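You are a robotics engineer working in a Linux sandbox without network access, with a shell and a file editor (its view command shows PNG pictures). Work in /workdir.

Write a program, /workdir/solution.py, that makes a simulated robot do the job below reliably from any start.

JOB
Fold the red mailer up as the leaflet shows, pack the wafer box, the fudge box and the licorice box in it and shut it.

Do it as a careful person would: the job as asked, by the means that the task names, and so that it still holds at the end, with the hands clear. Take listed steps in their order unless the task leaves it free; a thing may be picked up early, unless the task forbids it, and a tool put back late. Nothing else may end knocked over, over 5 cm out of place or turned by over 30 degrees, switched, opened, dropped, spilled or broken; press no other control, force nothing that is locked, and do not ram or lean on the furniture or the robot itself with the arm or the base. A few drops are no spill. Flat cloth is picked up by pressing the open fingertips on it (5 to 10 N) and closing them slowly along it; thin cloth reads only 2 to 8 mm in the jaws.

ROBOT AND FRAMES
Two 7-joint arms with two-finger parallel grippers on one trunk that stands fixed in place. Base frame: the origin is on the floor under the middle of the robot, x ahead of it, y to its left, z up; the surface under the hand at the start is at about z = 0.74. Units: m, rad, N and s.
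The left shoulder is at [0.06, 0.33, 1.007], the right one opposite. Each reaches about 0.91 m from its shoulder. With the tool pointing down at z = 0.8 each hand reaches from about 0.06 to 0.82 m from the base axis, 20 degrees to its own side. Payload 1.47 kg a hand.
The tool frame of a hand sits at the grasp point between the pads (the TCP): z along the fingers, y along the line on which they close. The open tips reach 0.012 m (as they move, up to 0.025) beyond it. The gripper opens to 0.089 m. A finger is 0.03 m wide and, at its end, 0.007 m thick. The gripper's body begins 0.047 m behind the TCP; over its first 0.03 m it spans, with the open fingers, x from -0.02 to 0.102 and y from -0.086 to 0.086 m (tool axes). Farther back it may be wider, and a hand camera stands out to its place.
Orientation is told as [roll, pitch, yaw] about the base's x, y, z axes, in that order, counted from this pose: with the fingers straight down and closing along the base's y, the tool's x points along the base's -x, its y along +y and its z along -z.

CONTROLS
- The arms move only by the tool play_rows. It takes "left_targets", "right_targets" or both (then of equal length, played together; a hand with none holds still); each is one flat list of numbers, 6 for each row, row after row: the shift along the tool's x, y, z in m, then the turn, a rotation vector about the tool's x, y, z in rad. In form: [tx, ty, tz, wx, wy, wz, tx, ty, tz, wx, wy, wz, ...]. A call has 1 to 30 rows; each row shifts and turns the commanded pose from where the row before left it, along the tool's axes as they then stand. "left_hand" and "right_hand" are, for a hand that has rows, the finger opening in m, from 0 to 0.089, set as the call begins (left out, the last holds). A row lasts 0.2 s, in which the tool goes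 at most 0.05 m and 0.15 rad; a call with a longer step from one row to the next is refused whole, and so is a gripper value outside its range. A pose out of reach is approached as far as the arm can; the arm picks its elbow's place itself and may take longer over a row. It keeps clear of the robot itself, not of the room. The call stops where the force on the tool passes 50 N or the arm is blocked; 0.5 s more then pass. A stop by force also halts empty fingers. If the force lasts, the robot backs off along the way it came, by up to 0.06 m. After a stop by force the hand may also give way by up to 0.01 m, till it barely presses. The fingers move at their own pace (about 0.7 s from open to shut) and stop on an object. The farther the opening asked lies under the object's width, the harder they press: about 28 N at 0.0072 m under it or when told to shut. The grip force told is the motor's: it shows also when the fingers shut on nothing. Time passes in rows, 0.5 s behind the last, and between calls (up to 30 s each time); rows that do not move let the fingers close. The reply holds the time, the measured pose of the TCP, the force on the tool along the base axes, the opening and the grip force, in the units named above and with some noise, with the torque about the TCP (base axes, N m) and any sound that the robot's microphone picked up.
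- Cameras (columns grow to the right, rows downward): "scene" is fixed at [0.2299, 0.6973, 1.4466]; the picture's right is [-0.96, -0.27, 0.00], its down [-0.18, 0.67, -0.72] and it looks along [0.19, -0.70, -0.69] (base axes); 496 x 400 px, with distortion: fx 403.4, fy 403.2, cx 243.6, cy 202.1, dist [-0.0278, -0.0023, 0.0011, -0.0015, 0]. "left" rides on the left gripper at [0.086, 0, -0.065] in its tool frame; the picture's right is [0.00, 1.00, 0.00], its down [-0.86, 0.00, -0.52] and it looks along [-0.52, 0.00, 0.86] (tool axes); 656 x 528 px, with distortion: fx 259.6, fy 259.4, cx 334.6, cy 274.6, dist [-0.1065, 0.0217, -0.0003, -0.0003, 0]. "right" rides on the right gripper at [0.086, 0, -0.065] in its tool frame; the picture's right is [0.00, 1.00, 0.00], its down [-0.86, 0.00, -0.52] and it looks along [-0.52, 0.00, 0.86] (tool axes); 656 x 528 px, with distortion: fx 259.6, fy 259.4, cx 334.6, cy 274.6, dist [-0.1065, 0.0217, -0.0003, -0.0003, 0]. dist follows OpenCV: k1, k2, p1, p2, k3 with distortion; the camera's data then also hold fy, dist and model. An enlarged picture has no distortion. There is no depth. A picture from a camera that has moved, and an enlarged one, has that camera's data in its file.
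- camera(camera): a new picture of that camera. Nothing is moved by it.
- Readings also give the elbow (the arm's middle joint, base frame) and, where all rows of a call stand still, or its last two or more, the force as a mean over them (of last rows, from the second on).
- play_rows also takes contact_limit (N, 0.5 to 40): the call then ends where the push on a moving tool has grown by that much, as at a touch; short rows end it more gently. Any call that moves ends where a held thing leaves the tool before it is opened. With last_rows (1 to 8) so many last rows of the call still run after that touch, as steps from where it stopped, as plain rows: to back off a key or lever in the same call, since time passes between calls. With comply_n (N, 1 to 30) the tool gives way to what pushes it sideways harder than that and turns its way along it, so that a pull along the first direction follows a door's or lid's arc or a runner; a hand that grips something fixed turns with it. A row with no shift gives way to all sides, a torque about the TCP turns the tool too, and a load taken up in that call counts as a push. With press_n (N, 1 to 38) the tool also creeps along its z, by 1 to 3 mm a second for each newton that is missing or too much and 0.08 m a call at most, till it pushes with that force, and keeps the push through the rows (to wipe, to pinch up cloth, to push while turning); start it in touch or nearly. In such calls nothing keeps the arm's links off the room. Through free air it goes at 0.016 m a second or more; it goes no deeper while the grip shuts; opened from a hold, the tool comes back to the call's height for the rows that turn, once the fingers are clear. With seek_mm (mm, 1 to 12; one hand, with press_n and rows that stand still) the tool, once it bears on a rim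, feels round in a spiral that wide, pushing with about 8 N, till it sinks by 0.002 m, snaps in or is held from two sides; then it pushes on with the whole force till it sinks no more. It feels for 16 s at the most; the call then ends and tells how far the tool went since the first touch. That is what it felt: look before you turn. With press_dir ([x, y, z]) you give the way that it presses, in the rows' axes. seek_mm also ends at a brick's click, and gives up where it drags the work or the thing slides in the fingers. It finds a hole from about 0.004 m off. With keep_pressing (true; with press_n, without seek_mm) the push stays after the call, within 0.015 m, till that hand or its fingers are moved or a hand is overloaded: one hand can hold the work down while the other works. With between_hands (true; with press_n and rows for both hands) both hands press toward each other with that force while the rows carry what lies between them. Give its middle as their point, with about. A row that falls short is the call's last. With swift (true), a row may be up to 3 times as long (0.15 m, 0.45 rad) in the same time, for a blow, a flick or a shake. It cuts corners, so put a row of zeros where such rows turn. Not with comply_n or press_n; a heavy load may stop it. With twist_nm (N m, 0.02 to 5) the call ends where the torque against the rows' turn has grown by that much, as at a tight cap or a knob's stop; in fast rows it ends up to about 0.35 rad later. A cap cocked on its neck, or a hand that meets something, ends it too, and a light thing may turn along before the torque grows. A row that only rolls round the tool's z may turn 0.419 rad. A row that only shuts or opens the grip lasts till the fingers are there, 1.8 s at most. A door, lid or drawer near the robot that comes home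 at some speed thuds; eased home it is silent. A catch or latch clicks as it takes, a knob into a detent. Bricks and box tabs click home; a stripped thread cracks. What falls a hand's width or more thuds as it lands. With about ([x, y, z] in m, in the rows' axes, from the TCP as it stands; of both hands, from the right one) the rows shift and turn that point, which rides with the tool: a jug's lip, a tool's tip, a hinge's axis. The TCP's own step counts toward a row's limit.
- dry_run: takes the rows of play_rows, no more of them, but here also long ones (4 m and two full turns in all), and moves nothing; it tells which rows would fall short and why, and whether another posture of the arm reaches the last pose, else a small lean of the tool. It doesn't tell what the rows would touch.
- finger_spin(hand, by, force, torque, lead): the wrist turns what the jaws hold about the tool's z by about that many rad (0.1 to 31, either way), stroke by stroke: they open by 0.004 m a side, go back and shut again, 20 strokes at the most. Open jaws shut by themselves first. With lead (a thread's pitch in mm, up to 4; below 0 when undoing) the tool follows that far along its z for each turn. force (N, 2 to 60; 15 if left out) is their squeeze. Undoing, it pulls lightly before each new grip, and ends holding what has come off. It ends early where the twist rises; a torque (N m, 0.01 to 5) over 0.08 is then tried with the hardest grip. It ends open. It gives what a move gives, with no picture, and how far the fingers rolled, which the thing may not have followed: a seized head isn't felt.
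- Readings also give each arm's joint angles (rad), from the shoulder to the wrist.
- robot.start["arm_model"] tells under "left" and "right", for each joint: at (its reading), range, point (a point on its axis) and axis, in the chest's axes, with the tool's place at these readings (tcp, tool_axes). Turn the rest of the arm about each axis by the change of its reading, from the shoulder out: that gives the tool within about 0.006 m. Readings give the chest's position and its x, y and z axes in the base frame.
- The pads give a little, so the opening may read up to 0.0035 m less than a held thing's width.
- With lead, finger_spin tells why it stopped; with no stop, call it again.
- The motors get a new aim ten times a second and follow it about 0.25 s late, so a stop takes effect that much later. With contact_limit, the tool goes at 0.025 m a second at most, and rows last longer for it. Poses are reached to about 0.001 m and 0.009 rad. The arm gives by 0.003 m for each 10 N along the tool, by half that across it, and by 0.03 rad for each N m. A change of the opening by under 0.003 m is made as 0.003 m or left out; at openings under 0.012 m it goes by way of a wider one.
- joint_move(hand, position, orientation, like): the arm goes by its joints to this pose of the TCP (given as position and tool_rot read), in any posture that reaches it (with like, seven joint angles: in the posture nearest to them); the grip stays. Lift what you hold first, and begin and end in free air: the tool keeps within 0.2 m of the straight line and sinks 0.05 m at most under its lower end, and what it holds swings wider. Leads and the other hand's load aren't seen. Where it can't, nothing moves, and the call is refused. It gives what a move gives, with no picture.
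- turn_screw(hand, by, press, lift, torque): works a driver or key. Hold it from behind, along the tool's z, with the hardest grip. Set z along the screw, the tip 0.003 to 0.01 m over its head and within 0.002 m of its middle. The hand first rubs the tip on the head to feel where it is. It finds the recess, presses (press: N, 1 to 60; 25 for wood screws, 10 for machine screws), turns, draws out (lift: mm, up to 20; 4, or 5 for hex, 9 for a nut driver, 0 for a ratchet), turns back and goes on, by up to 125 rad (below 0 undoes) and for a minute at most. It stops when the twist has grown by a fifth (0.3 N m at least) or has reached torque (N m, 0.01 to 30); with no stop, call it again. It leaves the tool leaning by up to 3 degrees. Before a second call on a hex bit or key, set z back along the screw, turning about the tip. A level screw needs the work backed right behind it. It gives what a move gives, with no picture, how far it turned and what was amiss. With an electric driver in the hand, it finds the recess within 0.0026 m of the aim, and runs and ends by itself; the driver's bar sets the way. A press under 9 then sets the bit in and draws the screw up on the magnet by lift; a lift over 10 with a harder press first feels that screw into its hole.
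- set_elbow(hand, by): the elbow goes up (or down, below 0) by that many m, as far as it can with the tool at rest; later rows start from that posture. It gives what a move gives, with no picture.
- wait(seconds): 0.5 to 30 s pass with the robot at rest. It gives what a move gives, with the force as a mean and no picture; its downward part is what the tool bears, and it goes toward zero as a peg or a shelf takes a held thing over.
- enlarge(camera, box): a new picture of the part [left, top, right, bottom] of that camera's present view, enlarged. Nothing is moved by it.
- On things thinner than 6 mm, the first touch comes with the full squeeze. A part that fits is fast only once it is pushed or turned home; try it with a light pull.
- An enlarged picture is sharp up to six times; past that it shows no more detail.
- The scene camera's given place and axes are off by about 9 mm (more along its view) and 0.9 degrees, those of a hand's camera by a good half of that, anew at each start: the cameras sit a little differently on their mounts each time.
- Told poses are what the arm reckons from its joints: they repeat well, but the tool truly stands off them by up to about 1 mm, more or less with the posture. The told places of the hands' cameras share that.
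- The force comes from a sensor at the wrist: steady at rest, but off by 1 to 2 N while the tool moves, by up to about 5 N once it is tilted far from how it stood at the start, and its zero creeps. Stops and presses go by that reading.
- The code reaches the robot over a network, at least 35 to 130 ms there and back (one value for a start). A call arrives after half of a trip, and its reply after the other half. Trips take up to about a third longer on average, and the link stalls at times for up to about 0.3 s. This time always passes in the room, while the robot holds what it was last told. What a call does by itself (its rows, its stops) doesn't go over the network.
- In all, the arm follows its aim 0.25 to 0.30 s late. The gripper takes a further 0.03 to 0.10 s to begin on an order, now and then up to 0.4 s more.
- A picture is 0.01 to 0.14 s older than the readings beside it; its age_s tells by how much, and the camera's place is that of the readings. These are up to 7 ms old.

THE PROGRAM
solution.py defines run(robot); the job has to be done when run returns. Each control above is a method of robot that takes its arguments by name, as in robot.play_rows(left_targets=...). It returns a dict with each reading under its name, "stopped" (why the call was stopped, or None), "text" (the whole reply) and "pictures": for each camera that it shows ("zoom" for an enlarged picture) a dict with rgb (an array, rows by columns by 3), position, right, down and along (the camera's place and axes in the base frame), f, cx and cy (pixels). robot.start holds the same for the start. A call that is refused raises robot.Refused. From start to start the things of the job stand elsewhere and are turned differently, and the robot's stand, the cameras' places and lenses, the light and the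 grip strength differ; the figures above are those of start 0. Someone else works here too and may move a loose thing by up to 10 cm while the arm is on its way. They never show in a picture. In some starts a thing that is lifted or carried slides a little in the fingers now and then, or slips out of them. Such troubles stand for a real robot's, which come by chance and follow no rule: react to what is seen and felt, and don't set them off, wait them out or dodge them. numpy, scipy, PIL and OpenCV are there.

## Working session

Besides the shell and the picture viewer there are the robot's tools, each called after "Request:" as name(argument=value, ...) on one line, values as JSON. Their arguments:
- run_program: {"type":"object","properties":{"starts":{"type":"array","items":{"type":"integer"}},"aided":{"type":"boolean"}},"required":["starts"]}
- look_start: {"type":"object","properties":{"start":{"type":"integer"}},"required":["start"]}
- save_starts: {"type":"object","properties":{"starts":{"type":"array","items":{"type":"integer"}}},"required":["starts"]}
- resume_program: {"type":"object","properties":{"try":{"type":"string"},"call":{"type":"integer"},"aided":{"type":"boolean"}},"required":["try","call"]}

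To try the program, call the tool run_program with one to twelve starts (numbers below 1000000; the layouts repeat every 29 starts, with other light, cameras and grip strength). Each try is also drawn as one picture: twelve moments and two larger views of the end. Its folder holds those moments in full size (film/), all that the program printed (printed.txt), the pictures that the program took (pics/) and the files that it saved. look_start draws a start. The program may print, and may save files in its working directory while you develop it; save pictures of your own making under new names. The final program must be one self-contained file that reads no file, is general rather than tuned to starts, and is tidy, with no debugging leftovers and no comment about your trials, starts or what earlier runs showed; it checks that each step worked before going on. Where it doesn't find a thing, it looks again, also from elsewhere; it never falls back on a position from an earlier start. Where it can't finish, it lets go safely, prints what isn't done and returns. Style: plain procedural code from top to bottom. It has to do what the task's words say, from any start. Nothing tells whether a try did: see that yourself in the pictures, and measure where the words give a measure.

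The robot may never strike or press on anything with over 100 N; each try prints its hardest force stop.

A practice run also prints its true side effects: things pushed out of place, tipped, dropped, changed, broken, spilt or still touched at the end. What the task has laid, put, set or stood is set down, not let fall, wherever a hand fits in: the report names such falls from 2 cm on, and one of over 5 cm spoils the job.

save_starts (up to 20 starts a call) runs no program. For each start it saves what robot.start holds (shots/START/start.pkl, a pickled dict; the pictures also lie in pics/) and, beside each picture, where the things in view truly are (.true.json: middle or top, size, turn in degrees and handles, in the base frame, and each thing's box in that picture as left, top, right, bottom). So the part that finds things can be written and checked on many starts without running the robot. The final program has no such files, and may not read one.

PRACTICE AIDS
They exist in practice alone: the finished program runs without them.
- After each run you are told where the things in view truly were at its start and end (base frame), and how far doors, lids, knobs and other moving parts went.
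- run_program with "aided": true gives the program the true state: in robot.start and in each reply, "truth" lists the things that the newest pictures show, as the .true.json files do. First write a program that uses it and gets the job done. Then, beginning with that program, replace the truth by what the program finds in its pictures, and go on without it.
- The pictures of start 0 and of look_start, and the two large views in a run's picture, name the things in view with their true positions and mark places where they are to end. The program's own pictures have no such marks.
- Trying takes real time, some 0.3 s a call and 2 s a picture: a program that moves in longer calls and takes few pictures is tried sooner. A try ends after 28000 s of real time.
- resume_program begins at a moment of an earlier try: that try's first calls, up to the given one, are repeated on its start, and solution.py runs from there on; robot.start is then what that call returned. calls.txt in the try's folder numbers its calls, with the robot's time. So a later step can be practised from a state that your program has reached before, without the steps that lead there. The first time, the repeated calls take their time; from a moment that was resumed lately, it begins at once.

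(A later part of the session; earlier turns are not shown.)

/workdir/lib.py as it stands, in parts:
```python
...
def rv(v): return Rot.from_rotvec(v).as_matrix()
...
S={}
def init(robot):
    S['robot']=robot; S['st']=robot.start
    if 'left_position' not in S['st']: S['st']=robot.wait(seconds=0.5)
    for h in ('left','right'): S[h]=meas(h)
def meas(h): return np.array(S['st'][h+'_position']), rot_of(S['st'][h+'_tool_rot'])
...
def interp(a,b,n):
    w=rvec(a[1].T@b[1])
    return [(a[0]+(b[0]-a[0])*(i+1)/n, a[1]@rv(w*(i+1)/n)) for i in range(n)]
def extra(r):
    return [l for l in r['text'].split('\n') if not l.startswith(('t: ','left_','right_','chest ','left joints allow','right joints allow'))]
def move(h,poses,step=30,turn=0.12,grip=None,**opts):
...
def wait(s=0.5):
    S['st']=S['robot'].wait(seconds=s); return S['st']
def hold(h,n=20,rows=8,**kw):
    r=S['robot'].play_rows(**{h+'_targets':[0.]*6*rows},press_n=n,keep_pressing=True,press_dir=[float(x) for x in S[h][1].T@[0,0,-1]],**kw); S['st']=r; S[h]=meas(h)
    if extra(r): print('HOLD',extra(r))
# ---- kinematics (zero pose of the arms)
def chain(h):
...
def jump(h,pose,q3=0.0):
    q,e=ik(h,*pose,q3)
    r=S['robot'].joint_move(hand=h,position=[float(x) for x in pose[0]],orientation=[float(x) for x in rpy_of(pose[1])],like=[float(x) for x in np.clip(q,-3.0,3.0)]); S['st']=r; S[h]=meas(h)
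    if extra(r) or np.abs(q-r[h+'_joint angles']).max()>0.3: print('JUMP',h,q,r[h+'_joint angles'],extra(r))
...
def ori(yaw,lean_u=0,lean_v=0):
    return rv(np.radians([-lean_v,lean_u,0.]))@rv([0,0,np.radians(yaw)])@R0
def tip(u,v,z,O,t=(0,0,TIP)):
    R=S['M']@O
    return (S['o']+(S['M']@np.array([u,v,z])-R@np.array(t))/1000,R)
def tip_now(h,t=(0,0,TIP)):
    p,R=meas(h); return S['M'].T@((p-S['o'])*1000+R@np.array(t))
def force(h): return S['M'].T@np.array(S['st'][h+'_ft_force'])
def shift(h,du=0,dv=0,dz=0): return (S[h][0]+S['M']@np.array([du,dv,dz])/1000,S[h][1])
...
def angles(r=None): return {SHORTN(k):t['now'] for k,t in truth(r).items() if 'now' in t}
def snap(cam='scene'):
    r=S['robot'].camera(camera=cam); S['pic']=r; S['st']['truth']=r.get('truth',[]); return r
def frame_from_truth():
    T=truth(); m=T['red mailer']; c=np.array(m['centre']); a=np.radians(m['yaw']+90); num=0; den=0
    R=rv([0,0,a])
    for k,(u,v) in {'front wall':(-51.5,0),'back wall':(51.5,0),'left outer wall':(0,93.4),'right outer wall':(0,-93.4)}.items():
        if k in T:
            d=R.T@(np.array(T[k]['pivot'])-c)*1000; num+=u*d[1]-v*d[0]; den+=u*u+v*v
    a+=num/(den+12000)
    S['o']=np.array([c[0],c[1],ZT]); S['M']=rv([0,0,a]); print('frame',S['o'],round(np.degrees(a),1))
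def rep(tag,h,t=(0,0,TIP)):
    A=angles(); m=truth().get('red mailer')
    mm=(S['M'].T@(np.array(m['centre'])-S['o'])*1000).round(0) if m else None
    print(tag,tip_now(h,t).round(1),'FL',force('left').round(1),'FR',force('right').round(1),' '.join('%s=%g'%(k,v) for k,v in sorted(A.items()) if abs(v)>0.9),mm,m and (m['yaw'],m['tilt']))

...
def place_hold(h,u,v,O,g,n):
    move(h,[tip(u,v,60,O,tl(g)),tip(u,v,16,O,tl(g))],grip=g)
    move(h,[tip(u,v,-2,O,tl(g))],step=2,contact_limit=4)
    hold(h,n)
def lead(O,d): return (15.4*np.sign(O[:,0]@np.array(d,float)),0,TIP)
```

Request:
resume_program(try="018_start4", call=16, aided=true)

```text
start 4: the program ran to its end; ended at 104 s after 37 calls; force stops 0; side effects: treat box is still touched; picture: runs/023_start4/film.png
truly, at the start (base frame, m): red mailer middle [0.41, 0.077, 0.741], turned -91.0 degrees; wafer box middle [0.384, -0.244, 0.758], turned 83.0 degrees; red mailer inside top [0.414, 0.077, 0.743], turned -91.0 degrees; fudge box middle [0.469, -0.247, 0.759], turned 88.0 degrees; licorice box middle [0.554, -0.25, 0.758], turned 93.0 degrees; red mailer back wall middle [0.493, 0.075, 0.741], turned to -0.0 degrees (shut 90.0, open 0.0); treat board middle [0.469, -0.247, 0.744], turned 88.0 degrees; red mailer left back ear middle [0.495, 0.187, 0.741], turned to 0.0 degrees (shut 90.0, open 0.0); red mailer left outer wall middle [0.413, 0.202, 0.741], turned to -0.0 degrees (shut 90.0, open 0.0); red mailer lid middle [0.575, 0.073, 0.741], turned to -0.0 degrees (shut 90.0, open 0.0); red mailer front wall middle [0.328, 0.079, 0.741], turned to 0.0 degrees (shut 90.0, open 0.0); red mailer right back ear middle [0.489, -0.038, 0.741], turned to 0.0 degrees (shut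 90.0, open 0.0); red mailer right outer wall middle [0.407, -0.048, 0.741], turned to -0.0 degrees (shut 90.0, open 0.0); red mailer left wall top middle [0.414, 0.237, 0.741], turned to -0.0 degrees (shut 90.0, open 0.0); red mailer left lid wing middle [0.577, 0.178, 0.741], turned to 0.0 degrees (shut 90.0, open 0.0); red mailer left front ear middle [0.331, 0.191, 0.741], turned to -0.0 degrees (shut 90.0, open 0.0)
truly, at the end (base frame, m): red mailer middle [0.431, 0.145, 0.741], turned -91.0 degrees; red mailer inside top [0.435, 0.145, 0.743], turned -91.0 degrees; licorice box middle [0.554, -0.25, 0.758], turned 93.0 degrees; red mailer back wall middle [0.514, 0.144, 0.742], turned to 0.0 degrees (shut 90.0, open 0.0); red mailer tuck flap middle [0.673, 0.142, 0.742], turned to -0.1 degrees (shut 90.0, open 0.0); red mailer front wall middle [0.348, 0.146, 0.742], turned to 0.1 degrees (shut 90.0, open 0.0); red mailer right outer wall middle [0.429, 0.02, 0.742], turned to 0.1 degrees (shut 90.0, open 0.0); red mailer right back ear middle [0.511, 0.031, 0.742], turned to 0.1 degrees (shut 90.0, open 0.0); mailer leaflet middle [0.84, 0.137, 0.873], turned -87.0 degrees; red mailer right front ear middle [0.348, 0.033, 0.742], turned to 0.0 degrees (shut 90.0, open 0.0); red mailer right wall top middle [0.429, -0.015, 0.742], turned to -0.0 degrees (shut 90.0, open 0.0); red mailer lid middle [0.595, 0.143, 0.742], turned to 0.0 degrees (shut 90.0, open 0.0); red mailer left outer wall middle [0.433, 0.27, 0.742], turned to 0.0 degrees (shut 90.0, open 0.0); red mailer left back ear middle [0.514, 0.256, 0.742], turned to 0.0 degrees (shut 90.0, open 0.0); red mailer left front ear middle [0.351, 0.258, 0.742], turned to 0.0 degrees (shut 90.0, open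 0.0); red mailer left lid wing middle [0.597, 0.248, 0.742], turned to 0.0 degrees (shut 90.0, open 0.0)
truly, parts that move: red mailer back wall turns from 90 (shut) to 0 (open) degrees: -0 at the start, -0 to -0 on the way, 0 at the end; red mailer left back ear turns from 90 (shut) to 0 (open) degrees: 0 at the start, 0 to 0 on the way, 0 at the end; red mailer left outer wall turns from 90 (shut) to 0 (open) degrees: -0 at the start, -0 to 0.1 on the way, 0 at the end; red mailer lid turns from 90 (shut) to 0 (open) degrees: -0 at the start, -0 to 0.3 on the way, 0 at the end; red mailer front wall turns from 90 (shut) to 0 (open) degrees: 0 at the start, 0 to 0.1 on the way, 0.1 at the end; red mailer right back ear turns from 90 (shut) to 0 (open) degrees: 0 at the start, 0 to 0.1 on the way, 0.1 at the end; red mailer right outer wall turns from 90 (shut) to 0 (open) degrees: -0 at the start, -0 to 0.1 on the way, 0.1 at the end; red mailer left wall top turns from 90 (shut) to 0 (open) degrees: -0 at the start, -0 to -0 on the way, -0 at the end
narrow z0 0.1 u0 270.4
   [270.2  11.1   2. ] [ 6.8  0.  -0.1]
   [269.1  12.9   1.8] [ 5.7 -1.1 -0.1]
   [268.1  15.2   1.4] [ 4.2 -1.7  0. ]
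   [267.3  19.1   1.1] [ 2.5 -1.7  0.2]
   [267.   22.8   1. ] [ 2.8 -1.9  0.1]
   [266.4  28.    0.2] [ 2.  -1.3 -0.4]
pad z0 0.6 u0 267.2
   [265.8  10.1   2.8] [ 2.4 -0.7  3.2]
   [264.6  11.1   3.2] [ 2.  -2.3  3.7]
   [263.9  13.2   2.8] [ 0.7 -2.9  3.9]
   [263.9  16.9   3. ] [ 0.6 -3.3  4.2]
   [264.2  21.3   2.9] [ 0.2 -3.1  4. ]
   [264.   25.2   2.9] [ 0.4 -2.6  4.1]
outer z0 0.3 u0 266.4
   [265.4   9.8   2.6] [2.1 0.  3.7]
   [265.1  10.1   2.6] [ 1.8 -1.8  4. ]
   [264.3  12.2   2.6] [ 0.5 -2.5  4.2]
   [264.2  15.6   2.5] [ 0.1 -2.5  4.1]
   [264.4  19.9   2.7] [-0.1 -2.6  3.9]
   [264.4  24.    2.6] [-0.3 -2.9  4.5]
```

```bash
cd /workdir && cat > e1.py <<'EOF'
def endpos():
    A=angles(); a=np.radians(np.cumsum([A.get('back',0),A.get('lid',0),A.get('tuckflap',0)]))
    L=np.array([63.1,100,55.6]); return 51.5+L@np.cos(a),1.5+L@np.sin(a),a[-1]
def run(robot):
    init(robot); S['o']=np.array([0.434,0.142,ZT]); S['M']=rv([0,0,np.radians(-2.8)])
    O=ori(0,-1,0); N=lead(O,(-1,0,0))
    move('left',[tip(277,0,12,O,N)])
    move('left',[tip(277,0,-4,O,N)],step=2,contact_limit=2)
    z0=tip_now('left',N)[2]
    move('left',[tip(277,0,z0+1,O,N)]); f0=force('left')
    move('left',[tip(262,0,z0+1,O,N)],step=1,contact_limit=3)
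    u0=tip_now('left',N)[0]; snap('left')
    r=u0-51.5
    move('left',[tip(u0+2,0,z0-1.5,O,N),tip(u0-2,0,z0-1.5,O,N),tip(u0-4,0,z0-1.5,O,N)])
    for th in (0,1,2,5,8,11,14,16,17,18,19,20,21,22,23,24,25,26,28,30,32,35):
        a=np.radians(th); rr=r-4-min(th,20)/20*1.5
        move('left',[tip(51.5+rr*np.cos(a),0,z0-1.5+rr*np.sin(a),ori(0,-1-th-min(th*0.3,6),0),N)],step=4)
        ue,ze,ia=endpos(); p=tip_now('left',N); d=p[[0,2]]-[ue,ze]; f=(force('left')-f0)[[0,2]]; A=angles()
        Q=np.array([[np.cos(ia),np.sin(ia)],[-np.sin(ia),np.cos(ia)]])
        print(th,A['back'],A['lid'],A['tuckflap'],'d',(Q@d).round(1),'f',(Q@f).round(1))
        if th>8 and A['back']<1: break
EOF
cat lib.py e1.py > solution.py; python3 -m py_compile solution.py
```

```text
(no output)
```

Request:
resume_program(try="018_start4", call=16, aided=true)

```text
start 4: the program ran to its end; ended at 73 s after 26 calls; force stops 0; side effects: treat box is still touched; picture: runs/024_start4/film.png
truly, at the start (base frame, m): red mailer middle [0.41, 0.077, 0.741], turned -91.0 degrees; wafer box middle [0.384, -0.244, 0.758], turned 83.0 degrees; red mailer inside top [0.414, 0.077, 0.743], turned -91.0 degrees; fudge box middle [0.469, -0.247, 0.759], turned 88.0 degrees; licorice box middle [0.554, -0.25, 0.758], turned 93.0 degrees; red mailer back wall middle [0.493, 0.075, 0.741], turned to -0.0 degrees (shut 90.0, open 0.0); treat board middle [0.469, -0.247, 0.744], turned 88.0 degrees; red mailer left back ear middle [0.495, 0.187, 0.741], turned to 0.0 degrees (shut 90.0, open 0.0); red mailer left outer wall middle [0.413, 0.202, 0.741], turned to -0.0 degrees (shut 90.0, open 0.0); red mailer lid middle [0.575, 0.073, 0.741], turned to -0.0 degrees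 (shut 90.0, open 0.0); red mailer front wall middle [0.328, 0.079, 0.741], turned to 0.0 degrees (shut 90.0, open 0.0); red mailer right back ear middle [0.489, -0.038, 0.741], turned to 0.0 degrees (shut 90.0, open 0.0); red mailer right outer wall middle [0.407, -0.048, 0.741], turned to -0.0 degrees (shut 90.0, open 0.0); red mailer left wall top middle [0.414, 0.237, 0.741], turned to -0.0 degrees (shut 90.0, open 0.0); red mailer left lid wing middle [0.577, 0.178, 0.741], turned to 0.0 degrees (shut 90.0, open 0.0); red mailer left front ear middle [0.331, 0.191, 0.741], turned to -0.0 degrees (shut 90.0, open 0.0)
truly, at the end (base frame, m): red mailer middle [0.433, 0.143, 0.741], turned -92.0 degrees; red mailer inside top [0.437, 0.142, 0.743], turned -92.0 degrees; licorice box middle [0.554, -0.25, 0.758], turned 93.0 degrees; red mailer back wall middle [0.516, 0.139, 0.741], turned to -0.0 degrees (shut 90.0, open 0.0); red mailer front wall middle [0.35, 0.146, 0.742], turned to 0.1 degrees (shut 90.0, open 0.0); red mailer right outer wall middle [0.428, 0.018, 0.742], turned to 0.1 degrees (shut 90.0, open 0.0); red mailer right back ear middle [0.51, 0.027, 0.742], turned to 0.0 degrees (shut 90.0, open 0.0); red mailer right front ear middle [0.347, 0.033, 0.742], turned to 0.0 degrees (shut 90.0, open 0.0); red mailer tuck flap middle [0.675, 0.133, 0.747], turned to 0.1 degrees (shut 90.0, open 0.0); red mailer right wall top middle [0.426, -0.017, 0.742], turned to -0.0 degrees (shut 90.0, open 0.0); red mailer lid middle [0.597, 0.136, 0.744], turned to 2.4 degrees (shut 90.0, open 0.0); red mailer left outer wall middle [0.438, 0.267, 0.742], turned to 0.0 degrees (shut 90.0, open 0.0); red mailer left back ear middle [0.519, 0.252, 0.742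], turned to 0.0 degrees (shut 90.0, open 0.0); red mailer left front ear middle [0.356, 0.258, 0.742], turned to 0.0 degrees (shut 90.0, open 0.0); mailer leaflet middle [0.84, 0.137, 0.873], turned -87.0 degrees; red mailer right inner wall middle [0.425, -0.051, 0.742], turned to -0.0 degrees (shut 90.0, open 0.0)
truly, parts that move: red mailer back wall turns from 90 (shut) to 0 (open) degrees: -0 at the start, -0 to 13.5 on the way, -0 at the end; red mailer left back ear turns from 90 (shut) to 0 (open) degrees: 0 at the start, 0 to 0 on the way, 0 at the end; red mailer left outer wall turns from 90 (shut) to 0 (open) degrees: -0 at the start, -0 to 0.1 on the way, 0 at the end; red mailer lid turns from 90 (shut) to 0 (open) degrees: -0 at the start, -0 to 17.5 on the way, 2.4 at the end; red mailer front wall turns from 90 (shut) to 0 (open) degrees: 0 at the start, 0 to 0.1 on the way, 0.1 at the end; red mailer right back ear turns from 90 (shut) to 0 (open) degrees: 0 at the start, 0 to 0 on the way, 0 at the end; red mailer right outer wall turns from 90 (shut) to 0 (open) degrees: -0 at the start, -0 to 0.1 on the way, 0.1 at the end; red mailer left wall top turns from 90 (shut) to 0 (open) degrees: -0 at the start, -0 to -0 on the way, -0 at the end
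0 0.1 0.3 0.0 d [-0.8 -2.4] f [ 7.5 -0.1]
1 0.5 0.8 0.0 d [-0.6 -2.2] f [ 6.3 -0. ]
2 1.0 1.7 0.3 d [-0.7 -2.2] f [ 7.9 -0.4]
5 2.3 3.5 1.3 d [-1. -2.] f [ 7.1 -0.7]
8 3.9 5.3 2.1 d [-0.8 -1.5] f [ 6.1 -0.8]
11 5.4 6.9 3.0 d [-1.  -1.6] f [ 6.1 -0.9]
14 6.7 9.1 4.2 d [-0.8 -1.6] f [ 6.6 -1.2]
16 7.7 10.1 4.8 d [-0.9 -1.1] f [ 5.4 -1.2]
17 8.1 10.7 4.9 d [-0.9 -1.4] f [ 6.1 -1.6]
18 8.7 11.2 5.1 d [-0.8 -1.3] f [ 6.1 -1.6]
19 9.1 11.8 5.5 d [-0.9 -1.4] f [ 6.2 -1.5]
20 9.7 12.3 5.7 d [-0.9 -1.2] f [ 5.9 -1.6]
21 10.2 12.6 5.8 d [-0.7 -0.9] f [ 5.8 -1.6]
22 10.9 13.4 6.0 d [-1.1 -1.2] f [ 5.6 -1.6]
23 11.3 13.8 6.2 d [-0.9 -1.1] f [ 5.2 -1.8]
24 12.0 14.2 6.3 d [-0.8 -1. ] f [ 4.9 -1.7]
25 12.6 14.7 6.4 d [-1.  -0.8] f [ 4.9 -2. ]
26 13.1 15.4 6.4 d [-0.9 -0.5] f [ 5.1 -2. ]
28 13.5 17.5 6.4 d [-0.7 -0.8] f [ 4.1 -1.5]
30 -0.0 2.4 0.1 d [-29.8  99.2] f [0.1 0.2]
```

```bash
cd /workdir
cat >> lib.py <<'EOF'
def lean_x(yaw,lean):
    """top of the hand leans toward its camera's side"""
    a=np.radians(yaw); return ori(yaw,-lean*np.cos(a),-lean*np.sin(a))
def at(H,d,r,z,O,N):
    return tip(H[0]+d[0]*r,H[1]+d[1]*r,z,O,N)
def radial(h,H,d,N):
    p=tip_now(h,N); return (p[:2]-H)@d,p[2]
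def first_lift(h,H,d,L,yaw,n=9,top=35):
    H=np.array(H,float); d=np.array(d,float); O=ori(yaw,-d[0],-d[1]); N=lead(O,[-d[0],-d[1],0])
    move(h,[at(H,d,L+7,60,O,N),at(H,d,L+7,10,O,N)],grip=0)
    move(h,[at(H,d,L+7,-4,O,N)],step=2,contact_limit=2)
    z0=tip_now(h,N)[2]
    move(h,[at(H,d,L+7,z0+0.8,O,N)]); f0=force(h)
    move(h,[at(H,d,L-8,z0+0.8,O,N)],step=1,contact_limit=3)
    r0=radial(h,H,d,N)[0]; r=r0-4
    move(h,[at(H,d,r0+2,z0-1,O,N),at(H,d,r0-1,z0-1,O,N),at(H,d,r,z0-1,O,N)])
    for k in range(3):
        f=(force(h)-f0)[:2]@d; print('  pre',round(r0,1),round(r,1),(force(h)-f0).round(1),np.round(radial(h,H,d,N),1))
        if f>n-1.5: break
        r-=min(4,(n-f)/1.5); move(h,[at(H,d,r,z0-1,O,N)])
    rr=radial(h,H,d,N)[0]; over=rr-r
    move(h,[at(H,d,rr*np.cos(a)-over*(1-0.5*a/np.radians(top)),z0-1+rr*np.sin(a),O,N) for a in np.radians(np.linspace(0,top,7)[1:])])
    rep('lifted',h,N)
    move(h,[at(H,d,L+10,z0+L*np.sin(np.radians(top)),O,N)]); rep('released',h,N)
    return z0,O,N
EOF
cat > e1.py <<'EOF'
def endpos():
    A=angles(); a=np.radians(np.cumsum([A.get('back',0),A.get('lid',0),A.get('tuckflap',0)]))
    L=np.array([63.1,100,55.6]); return 51.5+L@np.cos(a),1.5+L@np.sin(a),a[-1]
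def run(robot):
    init(robot); snap('scene'); frame_from_truth()
    O=ori(0,-1,0); N=lead(O,(-1,0,0)); jump('left',tip(100,20,200,O,N)); move('left',[tip(270,20,100,O,N)],grip=0)
    Oh=lean_x(35,30); jump('right',tip(100,-25,150,Oh))
    place_hold('right',175,-25,Oh,50,28); snap('left')
    z0,O,N=first_lift('left',(214.5,15),(1,0),55.6,0)
    move('right',[shift('right',dz=60)])
    place_hold('right',-20,-25,Oh,50,25); snap('left')
    ue,ze,_=endpos(); print(ue,ze)
    if ze<6: return
    move('left',[tip(ue+8,25,z0+1.5,O,N)])
    move('left',[tip(ue-10,25,z0+1.5,O,N)],step=1,contact_limit=2); rep('touch2','left',N)
    u0=tip_now('left',N)[0]; r=np.hypot(u0-51.5,ze); a0=np.degrees(np.arctan2(ze,u0-51.5))
    for th in (a0+.1,15,30,50,70,90,105,114):
        P=[]
        for b in np.linspace(a0,th,6)[1:]:
            rr=r-np.interp(b,[0,15,30,45],[2.5,3.5,4,2]); dz=np.interp(b,[0,45,90,115],[ze-z0-1.5,ze-z0-1.5,20,20])
            P.append(tip(51.5+rr*np.cos(np.radians(b)),25,rr*np.sin(np.radians(b))-dz,O,N))
        move('left',P,step=12); a0=th
        if th in (50,114): snap('scene')
        rep('th%d'%th,'left',N)
    move('left',[shift('left',du=60,dz=20),shift('left',du=130,dz=40)]); snap('scene'); rep('released','left',N); wait(10); rep('10s','left',N)
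EOF
cat lib.py e1.py > solution.py; python3 -m py_compile solution.py
```

```text
(no output)
```

Request:
resume_program(try="017_start4", call=8, aided=true)

```text
start 4: the program ran to its end; ended at 94 s after 36 calls; force stops 0; side effects: treat box is still touched; picture: runs/025_start4/film.png
truly, at the start (base frame, m): red mailer middle [0.41, 0.077, 0.741], turned -91.0 degrees; wafer box middle [0.384, -0.244, 0.758], turned 83.0 degrees; red mailer inside top [0.414, 0.077, 0.743], turned -91.0 degrees; fudge box middle [0.469, -0.247, 0.759], turned 88.0 degrees; licorice box middle [0.554, -0.25, 0.758], turned 93.0 degrees; red mailer back wall middle [0.493, 0.075, 0.741], turned to -0.0 degrees (shut 90.0, open 0.0); treat board middle [0.469, -0.247, 0.744], turned 88.0 degrees; red mailer left back ear middle [0.495, 0.187, 0.741], turned to 0.0 degrees (shut 90.0, open 0.0); red mailer left outer wall middle [0.413, 0.202, 0.741], turned to -0.0 degrees (shut 90.0, open 0.0); red mailer lid middle [0.575, 0.073, 0.741], turned to -0.0 degrees (shut 90.0, open 0.0); red mailer front wall middle [0.328, 0.079, 0.741], turned to 0.0 degrees (shut 90.0, open 0.0); red mailer right back ear middle [0.489, -0.038, 0.741], turned to 0.0 degrees (shut 90.0, open 0.0); red mailer right outer wall middle [0.407, -0.048, 0.741], turned to -0.0 degrees (shut 90.0, open 0.0); red mailer left wall top middle [0.414, 0.237, 0.741], turned to -0.0 degrees (shut 90.0, open 0.0); red mailer left lid wing middle [0.577, 0.178, 0.741], turned to 0.0 degrees (shut 90.0, open 0.0); red mailer left front ear middle [0.331, 0.191, 0.741], turned to -0.0 degrees (shut 90.0, open 0.0)
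truly, at the end (base frame, m): red mailer middle [0.436, 0.144, 0.741], turned -93.0 degrees; wafer box middle [0.384, -0.244, 0.758], turned 83.0 degrees; red mailer inside top [0.44, 0.144, 0.743], turned -93.0 degrees; fudge box middle [0.469, -0.247, 0.759], turned 88.0 degrees; licorice box middle [0.554, -0.25, 0.758], turned 93.0 degrees; red mailer front wall middle [0.354, 0.148, 0.742], turned to 0.1 degrees (shut 90.0, open 0.0); red mailer right front ear middle [0.35, 0.035, 0.742], turned to 0.0 degrees (shut 90.0, open 0.0); red mailer right outer wall middle [0.431, 0.019, 0.742], turned to 0.0 degrees (shut 90.0, open 0.0); red mailer back wall middle [0.509, 0.141, 0.765], turned to 48.7 degrees (shut 90.0, open 0.0); red mailer tuck flap middle [0.606, 0.137, 0.89], turned to 14.7 degrees (shut 90.0, open 0.0); red mailer right back ear middle [0.503, 0.029, 0.764], turned to 0.1 degrees (shut 90.0, open 0.0); red mailer right wall top middle [0.429, -0.015, 0.742], turned to -0.0 degrees (shut 90.0, open 0.0); red mailer left front ear middle [0.36, 0.26, 0.742], turned to 0.0 degrees (shut 90.0, open 0.0); red mailer lid middle [0.562, 0.139, 0.827], turned to 0.8 degrees (shut 90.0, open 0.0); red mailer left outer wall middle [0.442, 0.269, 0.742], turned to 0.1 degrees (shut 90.0, open 0.0); red mailer right inner wall middle [0.428, -0.049, 0.742], turned to -0.0 degrees (shut 90.0, open 0.0)
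truly, parts that move: red mailer back wall turns from 90 (shut) to 0 (open) degrees: -0 at the start, -0 to 107.3 on the way, 48.7 at the end; red mailer left back ear turns from 90 (shut) to 0 (open) degrees: 0 at the start, 0 to 0 on the way, 0 at the end; red mailer left outer wall turns from 90 (shut) to 0 (open) degrees: -0 at the start, -0 to 0.1 on the way, 0.1 at the end; red mailer lid turns from 90 (shut) to 0 (open) degrees: -0 at the start, -0 to 14.2 on the way, 0.8 at the end; red mailer front wall turns from 90 (shut) to 0 (open) degrees: 0 at the start, 0 to 0.1 on the way, 0.1 at the end; red mailer right back ear turns from 90 (shut) to 0 (open) degrees: 0 at the start, 0 to 0.1 on the way, 0.1 at the end; red mailer right outer wall turns from 90 (shut) to 0 (open) degrees: -0 at the start, -0 to -0 on the way, 0 at the end; red mailer left wall top turns from 90 (shut) to 0 (open) degrees: -0 at the start, -0 to -0 on the way, 0 at the end
frame [0.433 0.141 0.74 ] -2.8
  pre 59.3 55.3 [ 7.7 -1.  -0.1] [59.3  0.4]
lifted [263.2  15.3  33.5] FL [ 5.8 -0.7 -0.4] FR [-7.4 -7.9 27.5] tuckflap=36.1 [3. 2. 2.] (-92.0, 0)
released [279.6  15.4  31.6] FL [-0.4  0.2 -0.1] FR [-7.8 -8.2 28.1] tuckflap=12.7 [3. 2. 2.] (-92.0, 0)
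TEXT stopped in row 3 (right hand): the held thing left the tool; the commanded pose is now the measured one
268.8397206433896 13.723448962017764
touch2 [272.2  25.3   1.2] FL [0.8 0.4 0.8] FR [-4.2 -8.2 24.8] tuckflap=13.1 [3. 3. 1.] (-93.0, 0)
th3 [271.9  25.4   2.5] FL [5.2 0.6 0.9] FR [-4.4 -8.4 25. ] tuckflap=14.4 [3. 3. 1.] (-93.0, 0)
th15 [262.9  25.3  43.6] FL [3.2 0.7 0. ] FR [-4.4 -8.3 24.8] back=4.8 lid=6.3 tuckflap=21.8 [3. 3. 1.] (-93.0, 0)
th30 [240.2  24.5  96.1] FL [1.9 0.7 0.1] FR [-3.8 -8.2 24.6] back=14.5 lid=13.1 tuckflap=23.3 [3. 3. 1.] (-93.0, 0)
th50 [193.   24.7 155.2] FL [ 2.  -0.   0.7] FR [-4.1 -8.3 24.7] back=33.5 lid=14.1 tuckflap=24 [3. 3. 1.] (-93.0, 0)
th70 [126.7  24.9 189.3] FL [1.5 0.1 1.3] FR [-3.9 -8.  24.6] back=54.2 lid=14.2 tuckflap=24.2 [3. 3. 1.] (-93.0, 0)
th90 [ 52.3  24.6 198.7] FL [0.7 0.7 0.9] FR [-3.6 -7.7 24.4] back=79.5 lid=11.3 tuckflap=19.7 [3. 3. 1.] (-93.0, 0)
th105 [ -4.9  25.1 191.1] FL [0.5 0.2 0.4] FR [-3.5 -7.8 24.2] back=97.2 lid=10 tuckflap=18.9 [3. 3. 1.] (-93.0, 0)
th114 [-37.1  24.7 179.8] FL [ 0.3 -0.2  0.7] FR [-3.7 -7.7 24. ] back=107.3 lid=9.4 tuckflap=18.6 [3. 3. 1.] (-93.0, 0)
released [ 93.  25. 220.] FL [-0.5  0.3  0. ] FR [-3.9 -8.  24.5] back=48.7 tuckflap=14.7 [3. 3. 1.] (-93.0, 0)
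10s [ 92.6  24.9 219.8] FL [-0.6  0.1  0.2] FR [-3.3 -7.2 24. ] back=48.7 tuckflap=14.7 [3. 3. 1.] (-93.0, 0)
```

```bash
cd /workdir && cat >> lib.py <<'EOF'
def corner_at(th,L,depth):
    a=np.radians(th); rc=L if th<90 else L-depth
    r=rc*np.cos(a)+1.5*np.sin(a); z=1.5+rc*np.sin(a)-1.5*np.cos(a)
    return r,(z-depth if th<90 else z)
def swing(h,H,d,L,O,N,a0,a1,z0,depth=15):
    H=np.array(H,float); d=np.array(d,float); P=[]
    d0=min(depth,corner_at(a0,L,0)[1]-z0-1)
    for b in np.linspace(a0,a1,int(abs(a1-a0)/6)+2):
        dep=np.interp(b,[45,75],[d0,depth]) if a0<45 else depth
        r,z=corner_at(b,L,dep)
        P.append(at(H,d,r-np.interp(b,[20,70],[4,1.5]),z,O,N))
    r,z=corner_at(a0,L,d0 if a0<45 else depth)
    move(h,[at(H,d,r+8,max(z,tip_now(h,N)[2]),O,N),at(H,d,r+8,z,O,N)]+P)
EOF
cat > e1.py <<'EOF'
def run(robot):
    init(robot); snap('scene'); frame_from_truth()
    O=ori(180,1,0); N=lead(O,(1,0,0)); jump('left',tip(-100,45,200,O,N))
    Oh=lean_x(150,30); jump('right',tip(35,-40,150,Oh))
    place_hold('right',35,-40,Oh,50,30); snap('left')
    H=(-51.5,45); d=(-1,0)
    z0,O,N=first_lift('left',H,d,63,180,n=11)
    snap('scene')
    for top,dwell in ((60,0),(60,20),(90,0),(90,0),(90,30),(120,0),(140,0),(160,0),(175,0),(175,20)):
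        a0=angles()['front']
        if a0<4: return
        swing('left',H,d,63,O,N,a0,top,z0)
        if dwell: wait(dwell)
        a1=angles()['front']; f=force('left')
        P=[at(np.array(H),d,*corner_at(b,63,15),O,N) for b in np.arange(top,a0-1,-10)]
        r,z=corner_at(a0,63,15); move('left',P+[at(np.array(H),d,r+10,z+3,O,N)])
        a2=angles()['front']; wait(3)
        print(top,dwell,'reached',a1,f.round(1),'rest',a2,angles()['front'])
EOF
cat lib.py e1.py > solution.py; python3 -m py_compile solution.py
```

```text
(no output)
```

Request:
resume_program(try="017_start4", call=8, aided=true)

```text
start 4: the program ran to its end; ended at 46 s after 16 calls; force stops 0; side effects: treat box is still touched; treat box back is still touched; picture: runs/026_start4/film.png
truly, at the start (base frame, m): red mailer middle [0.41, 0.077, 0.741], turned -91.0 degrees; wafer box middle [0.384, -0.244, 0.758], turned 83.0 degrees; red mailer inside top [0.414, 0.077, 0.743], turned -91.0 degrees; fudge box middle [0.469, -0.247, 0.759], turned 88.0 degrees; licorice box middle [0.554, -0.25, 0.758], turned 93.0 degrees; red mailer back wall middle [0.493, 0.075, 0.741], turned to -0.0 degrees (shut 90.0, open 0.0); treat board middle [0.469, -0.247, 0.744], turned 88.0 degrees; red mailer left back ear middle [0.495, 0.187, 0.741], turned to 0.0 degrees (shut 90.0, open 0.0); red mailer left outer wall middle [0.413, 0.202, 0.741], turned to -0.0 degrees (shut 90.0, open 0.0); red mailer lid middle [0.575, 0.073, 0.741], turned to -0.0 degrees (shut 90.0, open 0.0); red mailer front wall middle [0.328, 0.079, 0.741], turned to 0.0 degrees (shut 90.0, open 0.0); red mailer right back ear middle [0.489, -0.038, 0.741], turned to 0.0 degrees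 (shut 90.0, open 0.0); red mailer right outer wall middle [0.407, -0.048, 0.741], turned to -0.0 degrees (shut 90.0, open 0.0); red mailer left wall top middle [0.414, 0.237, 0.741], turned to -0.0 degrees (shut 90.0, open 0.0); red mailer left lid wing middle [0.577, 0.178, 0.741], turned to 0.0 degrees (shut 90.0, open 0.0); red mailer left front ear middle [0.331, 0.191, 0.741], turned to -0.0 degrees (shut 90.0, open 0.0)
truly, at the end (base frame, m): red mailer middle [0.437, 0.143, 0.741], turned -94.0 degrees; wafer box middle [0.384, -0.244, 0.758], turned 83.0 degrees; red mailer inside top [0.441, 0.142, 0.743], turned -94.0 degrees; fudge box middle [0.469, -0.247, 0.759], turned 88.0 degrees; licorice box middle [0.554, -0.25, 0.758], turned 93.0 degrees; red mailer back wall middle [0.52, 0.138, 0.741], turned to 0.0 degrees (shut 90.0, open 0.0); red mailer right back ear middle [0.511, 0.025, 0.742], turned to 0.0 degrees (shut 90.0, open 0.0); red mailer front wall middle [0.354, 0.148, 0.742], turned to 0.4 degrees (shut 90.0, open 0.0); red mailer right outer wall middle [0.429, 0.018, 0.742], turned to 0.0 degrees (shut 90.0, open 0.0); red mailer left front ear middle [0.363, 0.26, 0.742], turned to 0.0 degrees (shut 90.0, open 0.0); red mailer right wall top middle [0.427, -0.017, 0.742], turned to -0.0 degrees (shut 90.0, open 0.0); red mailer lid middle [0.601, 0.133, 0.742], turned to 0.0 degrees (shut 90.0, open 0.0); red mailer right lid wing middle [0.595, 0.028, 0.742], turned to 0.0 degrees (shut 90.0, open 0.0); red mailer right front ear middle [0.349, 0.035, 0.742], turned to 0.0 degrees (shut 90.0, open 0.0); red mailer right inner wall middle [0.425, -0.051, 0.742], turned to -0.0 degrees (shut 90.0, open 0.0); red mailer left back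 ear middle [0.525, 0.25, 0.742], turned to 0.1 degrees (shut 90.0, open 0.0)
truly, parts that move: red mailer back wall turns from 90 (shut) to 0 (open) degrees: -0 at the start, -0 to -0 on the way, 0 at the end; red mailer left back ear turns from 90 (shut) to 0 (open) degrees: 0 at the start, 0 to 0.1 on the way, 0.1 at the end; red mailer left outer wall turns from 90 (shut) to 0 (open) degrees: -0 at the start, -0 to 0.1 on the way, 0.1 at the end; red mailer lid turns from 90 (shut) to 0 (open) degrees: -0 at the start, -0 to -0 on the way, 0 at the end; red mailer front wall turns from 90 (shut) to 0 (open) degrees: 0 at the start, 0 to 0.4 on the way, 0.4 at the end; red mailer right back ear turns from 90 (shut) to 0 (open) degrees: 0 at the start, 0 to 0 on the way, 0 at the end; red mailer right outer wall turns from 90 (shut) to 0 (open) degrees: -0 at the start, -0 to -0 on the way, 0 at the end; red mailer left wall top turns from 90 (shut) to 0 (open) degrees: -0 at the start, -0 to -0 on the way, 0 at the end
frame [0.433 0.141 0.74 ] -2.8
  pre 61.8 57.8 [-6.   0.1  5.8] [60.7  0. ]
  pre 61.8 54.5 [-9.5  0.6  7.9] [59.6  0.1]
lifted [-98.6  44.8  33.9] FL [-0.4  0.1 -0.2] FR [-3.9 -4.4 28.5]  [4. 2. 1.] (-94.0, 0)
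released [-124.7   45.2   36. ] FL [-0.3  0.3  0. ] FR [-3.9 -4.1 28.1]  [4. 2. 1.] (-94.0, 0)
```

```bash
cd /workdir && python3 - <<'EOF'
s=open('lib.py').read()
old=s[s.index("    r0=radial(h,H,d,N)[0]; r=r0-4"):s.index("    rep('lifted',h,N)")]
new='''    r0=radial(h,H,d,N)[0]; r=r0-4; z=z0+0.5
    for k in range(6):
        move(h,[at(H,d,r,z,O,N)]); f=force(h)-f0; fr=f[:2]@d; rr,zz=radial(h,H,d,N)
        print('  pre',round(r0,1),round(r,1),round(z-z0,1),f.round(1),round(rr,1),round(zz-z0,1))
        if fr>n-1.5 and f[2]<2 and zz<z0+0.5: break
        r-=np.clip((n-fr)/1.5,-2,4); z+=(f[2]-0.5)/2.5 if f[2]>1 else z0-0.2-zz
    over=rr-r
    move(h,[at(H,d,rr*np.cos(a)-over*(1-0.4*a/np.radians(top)),z+rr*np.sin(a),O,N) for a in np.radians(np.linspace(0,top,7)[1:])])
'''
s=s.replace(old,new)
old=s[s.index("def hold(h"):s.index("# ---- kinematics")]
new='''def hold(h,n=20,rows=8,tilt=0.35,**kw):
    e=np.array([0.06,0.33 if h=='left' else -0.33,0])-S[h][0]*[1,1,0]; e=tilt*e/np.linalg.norm(e)+[0,0,-1]; e/=np.linalg.norm(e)
    r=S['robot'].play_rows(**{h+'_targets':[0.]*6*rows},press_n=n,keep_pressing=True,press_dir=[float(x) for x in S[h][1].T@e],**kw); S['st']=r; S[h]=meas(h)
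    if extra(r): print('HOLD',extra(r))
'''
s=s.replace(old,new)
open('lib.py','w').write(s)
EOF
sed -i "s/n=11)/n=12)/" e1.py; cat lib.py e1.py > solution.py; python3 -m py_compile solution.py
```

```text
(no output)
```

Request:
resume_program(try="017_start4", call=8, aided=true)

```text
start 4: the program ran to its end; ended at 48 s after 20 calls; force stops 0; side effects: treat box is still touched; treat box back is still touched; picture: runs/027_start4/film.png
truly, at the start (base frame, m): red mailer middle [0.41, 0.077, 0.741], turned -91.0 degrees; wafer box middle [0.384, -0.244, 0.758], turned 83.0 degrees; red mailer inside top [0.414, 0.077, 0.743], turned -91.0 degrees; fudge box middle [0.469, -0.247, 0.759], turned 88.0 degrees; licorice box middle [0.554, -0.25, 0.758], turned 93.0 degrees; red mailer back wall middle [0.493, 0.075, 0.741], turned to -0.0 degrees (shut 90.0, open 0.0); treat board middle [0.469, -0.247, 0.744], turned 88.0 degrees; red mailer left back ear middle [0.495, 0.187, 0.741], turned to 0.0 degrees (shut 90.0, open 0.0); red mailer left outer wall middle [0.413, 0.202, 0.741], turned to -0.0 degrees (shut 90.0, open 0.0); red mailer lid middle [0.575, 0.073, 0.741], turned to -0.0 degrees (shut 90.0, open 0.0); red mailer front wall middle [0.328, 0.079, 0.741], turned to 0.0 degrees (shut 90.0, open 0.0); red mailer right back ear middle [0.489, -0.038, 0.741], turned to 0.0 degrees (shut 90.0, open 0.0); red mailer right outer wall middle [0.407, -0.048, 0.741], turned to -0.0 degrees (shut 90.0, open 0.0); red mailer left wall top middle [0.414, 0.237, 0.741], turned to -0.0 degrees (shut 90.0, open 0.0); red mailer left lid wing middle [0.577, 0.178, 0.741], turned to 0.0 degrees (shut 90.0, open 0.0); red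 mailer left front ear middle [0.331, 0.191, 0.741], turned to -0.0 degrees (shut 90.0, open 0.0)
truly, at the end (base frame, m): red mailer middle [0.439, 0.142, 0.741], turned -95.0 degrees; wafer box middle [0.384, -0.244, 0.758], turned 83.0 degrees; red mailer inside top [0.443, 0.142, 0.743], turned -95.0 degrees; fudge box middle [0.469, -0.247, 0.759], turned 88.0 degrees; red mailer back wall middle [0.522, 0.136, 0.741], turned to -0.0 degrees (shut 90.0, open 0.0); red mailer right back ear middle [0.511, 0.024, 0.742], turned to 0.1 degrees (shut 90.0, open 0.0); red mailer right outer wall middle [0.429, 0.018, 0.742], turned to 0.1 degrees (shut 90.0, open 0.0); red mailer front wall middle [0.356, 0.149, 0.742], turned to 0.1 degrees (shut 90.0, open 0.0); red mailer left front ear middle [0.367, 0.261, 0.742], turned to 0.0 degrees (shut 90.0, open 0.0); red mailer right wall top middle [0.426, -0.017, 0.742], turned to -0.0 degrees (shut 90.0, open 0.0); red mailer lid middle [0.603, 0.129, 0.742], turned to 0.0 degrees (shut 90.0, open 0.0); red mailer right lid wing middle [0.594, 0.024, 0.742], turned to 0.0 degrees (shut 90.0, open 0.0); red mailer right front ear middle [0.349, 0.036, 0.742], turned to 0.0 degrees (shut 90.0, open 0.0); red mailer right inner wall middle [0.424, -0.051, 0.742], turned to -0.0 degrees (shut 90.0, open 0.0); red mailer left back ear middle [0.529, 0.248, 0.742], turned to 0.1 degrees (shut 90.0, open 0.0); red mailer left outer wall middle [0.449, 0.267, 0.742], turned to 0.1 degrees (shut 90.0, open 0.0)
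truly, parts that move: red mailer back wall turns from 90 (shut) to 0 (open) degrees: -0 at the start, -0 to -0 on the way, -0 at the end; red mailer left back ear turns from 90 (shut) to 0 (open) degrees: 0 at the start, 0 to 0.1 on the way, 0.1 at the end; red mailer left outer wall turns from 90 (shut) to 0 (open) degrees: -0 at the start, -0 to 0.1 on the way, 0.1 at the end; red mailer lid turns from 90 (shut) to 0 (open) degrees: -0 at the start, -0 to -0 on the way, 0 at the end; red mailer front wall turns from 90 (shut) to 0 (open) degrees: 0 at the start, 0 to 0.3 on the way, 0.1 at the end; red mailer right back ear turns from 90 (shut) to 0 (open) degrees: 0 at the start, 0 to 0.1 on the way, 0.1 at the end; red mailer right outer wall turns from 90 (shut) to 0 (open) degrees: -0 at the start, -0 to 0.1 on the way, 0.1 at the end; red mailer left wall top turns from 90 (shut) to 0 (open) degrees: -0 at the start, -0 to -0 on the way, 0 at the end
frame [0.433 0.141 0.74 ] -2.8
  pre 62.1 58.1 0.5 [-5.7 -0.7  2.7] 61.7 0.3
  pre 62.1 54.1 1.4 [-10.    1.1   4.1] 60.0 0.1
  pre 62.1 52.7 2.8 [-9.2  3.   1.8] 59.0 0.2
  pre 62.1 50.8 3.3 [-8.8  3.   0. ] 57.9 0.6
  pre 62.1 48.6 2.6 [-11.7   3.6   3.3] 56.4 -0.0
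  pre 62.1 48.4 3.7 [-10.4   4.    0.4] 56.2 -0.0
lifted [-92.   45.1  36.5] FL [-0.5  0.2 -0.2] FR [-0.9 -2.2 31.3]  [6. 1. 1.] (-95.0, 0)
released [-124.1   44.8   36.6] FL [-0.3  0.5  0.2] FR [-0.5 -2.4 30.6]  [6. 1. 1.] (-95.0, 0)
```

```bash
cd /workdir && python3 - <<'EOF'
s=open('lib.py').read()
s=s.replace("over*(1-0.4*a/np.radians(top))","over")
s=s.replace("r0=radial(h,H,d,N)[0]; r=r0-4; z=z0+0.5","r0=radial(h,H,d,N)[0]; r=r0-n/2; z=z0+0.3+0.15*n*(S['M'][:2,:2]@-d)@toward(h)*-1")
s+='''
def toward(h):
    e=np.array([0.06,0.33 if h=='left' else -0.33])-S[h][0][:2]; return e/np.linalg.norm(e)
'''
s=s.replace("r-=np.clip((n-fr)/1.5,-2,4); z+=(f[2]-0.5)/2.5 if f[2]>1 else z0-0.2-zz","r-=np.clip((n-fr)/1.5,-2,4); z+=(f[2]-0.5)/2 if f[2]>1 else z0-0.2-zz")
s=s.replace("    move(h,[at(H,d,rr*np.cos(a)-over,z+rr*np.sin(a),O,N) for a in np.radians(np.linspace(0,top,7)[1:])])\n","""    for a in np.radians(np.linspace(0,top,7)[1:]):
        move(h,[at(H,d,rr*np.cos(a)-over,z+rr*np.sin(a),O,N)]); rep('  up',h,N)
""")
open('lib.py','w').write(s)
s=open('e1.py').read()
s=s.replace("tip(-100,45,200,O,N)","tip(-100,30,200,O,N)").replace("Oh=lean_x(150,30); jump('right',tip(35,-40,150,Oh))","Oh=lean_x(170,25); jump('right',tip(35,15,150,Oh))").replace("place_hold('right',35,-40,Oh,50,30)","place_hold('right',35,15,Oh,50,35)").replace("H=(-51.5,45)","H=(-51.5,25)").replace("n=12)","n=15)")
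s=s.replace("    snap('scene')\n    for top","""    snap('scene')
    if angles()['front']<4: return
    move('left',[shift('left',dz=100)]); O=ori(0,0,8); N=lead(O,(1,0,0)); jump('left',tip(-130,65,130,O,N)); H=(-51.5,65)
    for top""")
open('e1.py','w').write(s)
EOF
cat lib.py e1.py > solution.py; python3 -m py_compile solution.py
```

```text
(no output)
```

Request:
resume_program(try="017_start4", call=8, aided=true)

```text
start 4: the program ran to its end; ended at 250 s after 62 calls; force stops 4, the hardest at 80 N; side effects: treat box is still touched; picture: runs/028_start4/film.png
truly, at the start (base frame, m): red mailer middle [0.41, 0.077, 0.741], turned -91.0 degrees; wafer box middle [0.384, -0.244, 0.758], turned 83.0 degrees; red mailer inside top [0.414, 0.077, 0.743], turned -91.0 degrees; fudge box middle [0.469, -0.247, 0.759], turned 88.0 degrees; licorice box middle [0.554, -0.25, 0.758], turned 93.0 degrees; red mailer back wall middle [0.493, 0.075, 0.741], turned to -0.0 degrees (shut 90.0, open 0.0); treat board middle [0.469, -0.247, 0.744], turned 88.0 degrees; red mailer left back ear middle [0.495, 0.187, 0.741], turned to 0.0 degrees (shut 90.0, open 0.0); red mailer left outer wall middle [0.413, 0.202, 0.741], turned to -0.0 degrees (shut 90.0, open 0.0); red mailer lid middle [0.575, 0.073, 0.741], turned to -0.0 degrees (shut 90.0, open 0.0); red mailer front wall middle [0.328, 0.079, 0.741], turned to 0.0 degrees (shut 90.0, open 0.0); red mailer right back ear middle [0.489, -0.038, 0.741], turned to 0.0 degrees (shut 90.0, open 0.0); red mailer right outer wall middle [0.407, -0.048, 0.741], turned to -0.0 degrees (shut 90.0, open 0.0); red mailer left wall top middle [0.414, 0.237, 0.741], turned to -0.0 degrees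 (shut 90.0, open 0.0); red mailer left lid wing middle [0.577, 0.178, 0.741], turned to 0.0 degrees (shut 90.0, open 0.0); red mailer left front ear middle [0.331, 0.191, 0.741], turned to -0.0 degrees (shut 90.0, open 0.0)
truly, at the end (base frame, m): red mailer middle [0.44, 0.141, 0.741], turned -93.0 degrees; wafer box middle [0.384, -0.244, 0.758], turned 83.0 degrees; red mailer inside top [0.444, 0.141, 0.743], turned -93.0 degrees; fudge box middle [0.469, -0.247, 0.759], turned 88.0 degrees; licorice box middle [0.554, -0.25, 0.758], turned 93.0 degrees; red mailer back wall middle [0.523, 0.136, 0.741], turned to -0.0 degrees (shut 90.0, open 0.0); red mailer left front ear middle [0.365, 0.258, 0.747], turned to 0.0 degrees (shut 90.0, open 0.0); red mailer front wall middle [0.358, 0.145, 0.747], turned to 11.0 degrees (shut 90.0, open 0.0); red mailer left back ear middle [0.528, 0.249, 0.742], turned to 0.1 degrees (shut 90.0, open 0.0); red mailer left outer wall middle [0.447, 0.266, 0.742], turned to 0.3 degrees (shut 90.0, open 0.0); red mailer lid middle [0.604, 0.132, 0.741], turned to 0.0 degrees (shut 90.0, open 0.0); red mailer right back ear middle [0.515, 0.024, 0.742], turned to 0.1 degrees (shut 90.0, open 0.0); red mailer right outer wall middle [0.433, 0.016, 0.742], turned to 0.4 degrees (shut 90.0, open 0.0); red mailer left lid wing middle [0.61, 0.237, 0.742], turned to 0.0 degrees (shut 90.0, open 0.0); red mailer left wall top middle [0.449, 0.301, 0.742], turned to -0.0 degrees (shut 90.0, open 0.0); red mailer right front ear middle [0.353, 0.033, 0.747], turned to 0.0 degrees (shut 90.0, open 0.0)
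truly, parts that move: red mailer back wall turns from 90 (shut) to 0 (open) degrees: -0 at the start, -0 to 3.9 on the way, -0 at the end; red mailer left back ear turns from 90 (shut) to 0 (open) degrees: 0 at the start, 0 to 0.1 on the way, 0.1 at the end; red mailer left outer wall turns from 90 (shut) to 0 (open) degrees: -0 at the start, -0 to 0.7 on the way, 0.3 at the end; red mailer lid turns from 90 (shut) to 0 (open) degrees: -0 at the start, -0 to -0 on the way, 0 at the end; red mailer front wall turns from 90 (shut) to 0 (open) degrees: 0 at the start, 0 to 32.3 on the way, 11 at the end; red mailer right back ear turns from 90 (shut) to 0 (open) degrees: 0 at the start, 0 to 0.1 on the way, 0.1 at the end; red mailer right outer wall turns from 90 (shut) to 0 (open) degrees: -0 at the start, -0 to 0.7 on the way, 0.4 at the end; red mailer left wall top turns from 90 (shut) to 0 (open) degrees: -0 at the start, -0 to -0 on the way, -0 at the end
=3.3 front=11.2 [7. 1. 4.] (-93.0, 3)
  up [-103.1   27.4   28.4] FL [-18.2  -0.1   1.7] FR [ 1.6 -3.4 36.4] back=3.9 front=15.1 [7. 1. 5.] (-93.0, 4)
  up [-96.6  27.1  34.8] FL [-14.    1.7   3.7] FR [ 2.2 -3.1 35.9] front=32.3 [7. 1. 1.] (-93.0, 0)
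lifted [-96.6  27.1  34.8] FL [-14.    1.7   3.7] FR [ 2.2 -3.1 35.9] front=32.3 [7. 1. 1.] (-93.0, 0)
released [-124.2   25.1   36.8] FL [-0.3  0.1  0.1] FR [ 2.  -3.6 36.3] front=10.1 [7. 1. 1.] (-93.0, 0)
TEXT stops so far: 1, the hardest at 58 N / stopped in row 7 (left hand): the force on the tool passed its limit at 58 N (the readings are from after the stop); the commanded pose is now the measured one
60 0 reached 10.1 [-0.4  0.4  0.1] rest 10.1 10.1
TEXT stops so far: 1, the hardest at 58 N
TEXT stops so far: 2, the hardest at 72 N / stopped in row 7 (left hand): the force on the tool passed its limit at 72 N (the readings are from after the stop); the commanded pose is now the measured one
60 20 reached 10.1 [-0.6  0.4  0.1] rest 10.1 10.1
TEXT stops so far: 2, the hardest at 72 N
TEXT stops so far: 2, the hardest at 72 N
90 0 reached 10.1 [-0.7  0.3  0.1] rest 10.1 10.1
TEXT stops so far: 2, the hardest at 72 N
TEXT stops so far: 2, the hardest at 72 N
90 0 reached 10.1 [-0.4  0.4  0. ] rest 10.1 10.1
TEXT stops so far: 2, the hardest at 72 N
TEXT stops so far: 2, the hardest at 72 N
90 30 reached 10.1 [-0.6  0.3  0. ] rest 10.1 10.1
TEXT stops so far: 2, the hardest at 72 N
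TEXT stops so far: 2, the hardest at 72 N
120 0 reached 10.7 [-0.6  0.4  0.2] rest 10.7 10.7
TEXT stops so far: 2, the hardest at 72 N
TEXT stops so far: 3, the hardest at 80 N / stopped in row 15 (left hand): the force on the tool passed its limit at 80 N (the readings are from after the stop); the commanded pose is now the measured one
140 0 reached 10.7 [-0.5  0.2  0.2] rest 10.7 10.7
TEXT stops so far: 3, the hardest at 80 N
TEXT stops so far: 4, the hardest at 80 N / stopped in row 17 (left hand): the force on the tool passed its limit at 70 N (the readings are from after the stop); the commanded pose is now the measured one
160 0 reached 10.7 [-0.4  0.3  0.1] rest 10.7 10.7
TEXT stops so far: 4, the hardest at 80 N
TEXT stops so far: 4, the hardest at 80 N
TEXT stops so far: 4, the hardest at 80 N
175 0 reached 11.0 [-0.5  0.4 -0.1] rest 11.0 11.0
TEXT stops so far: 4, the hardest at 80 N
TEXT stops so far: 4, the hardest at 80 N
TEXT stops so far: 4, the hardest at 80 N
175 20 reached 11.0 [-0.6  0.1  0. ] rest 11.0 11.0
```

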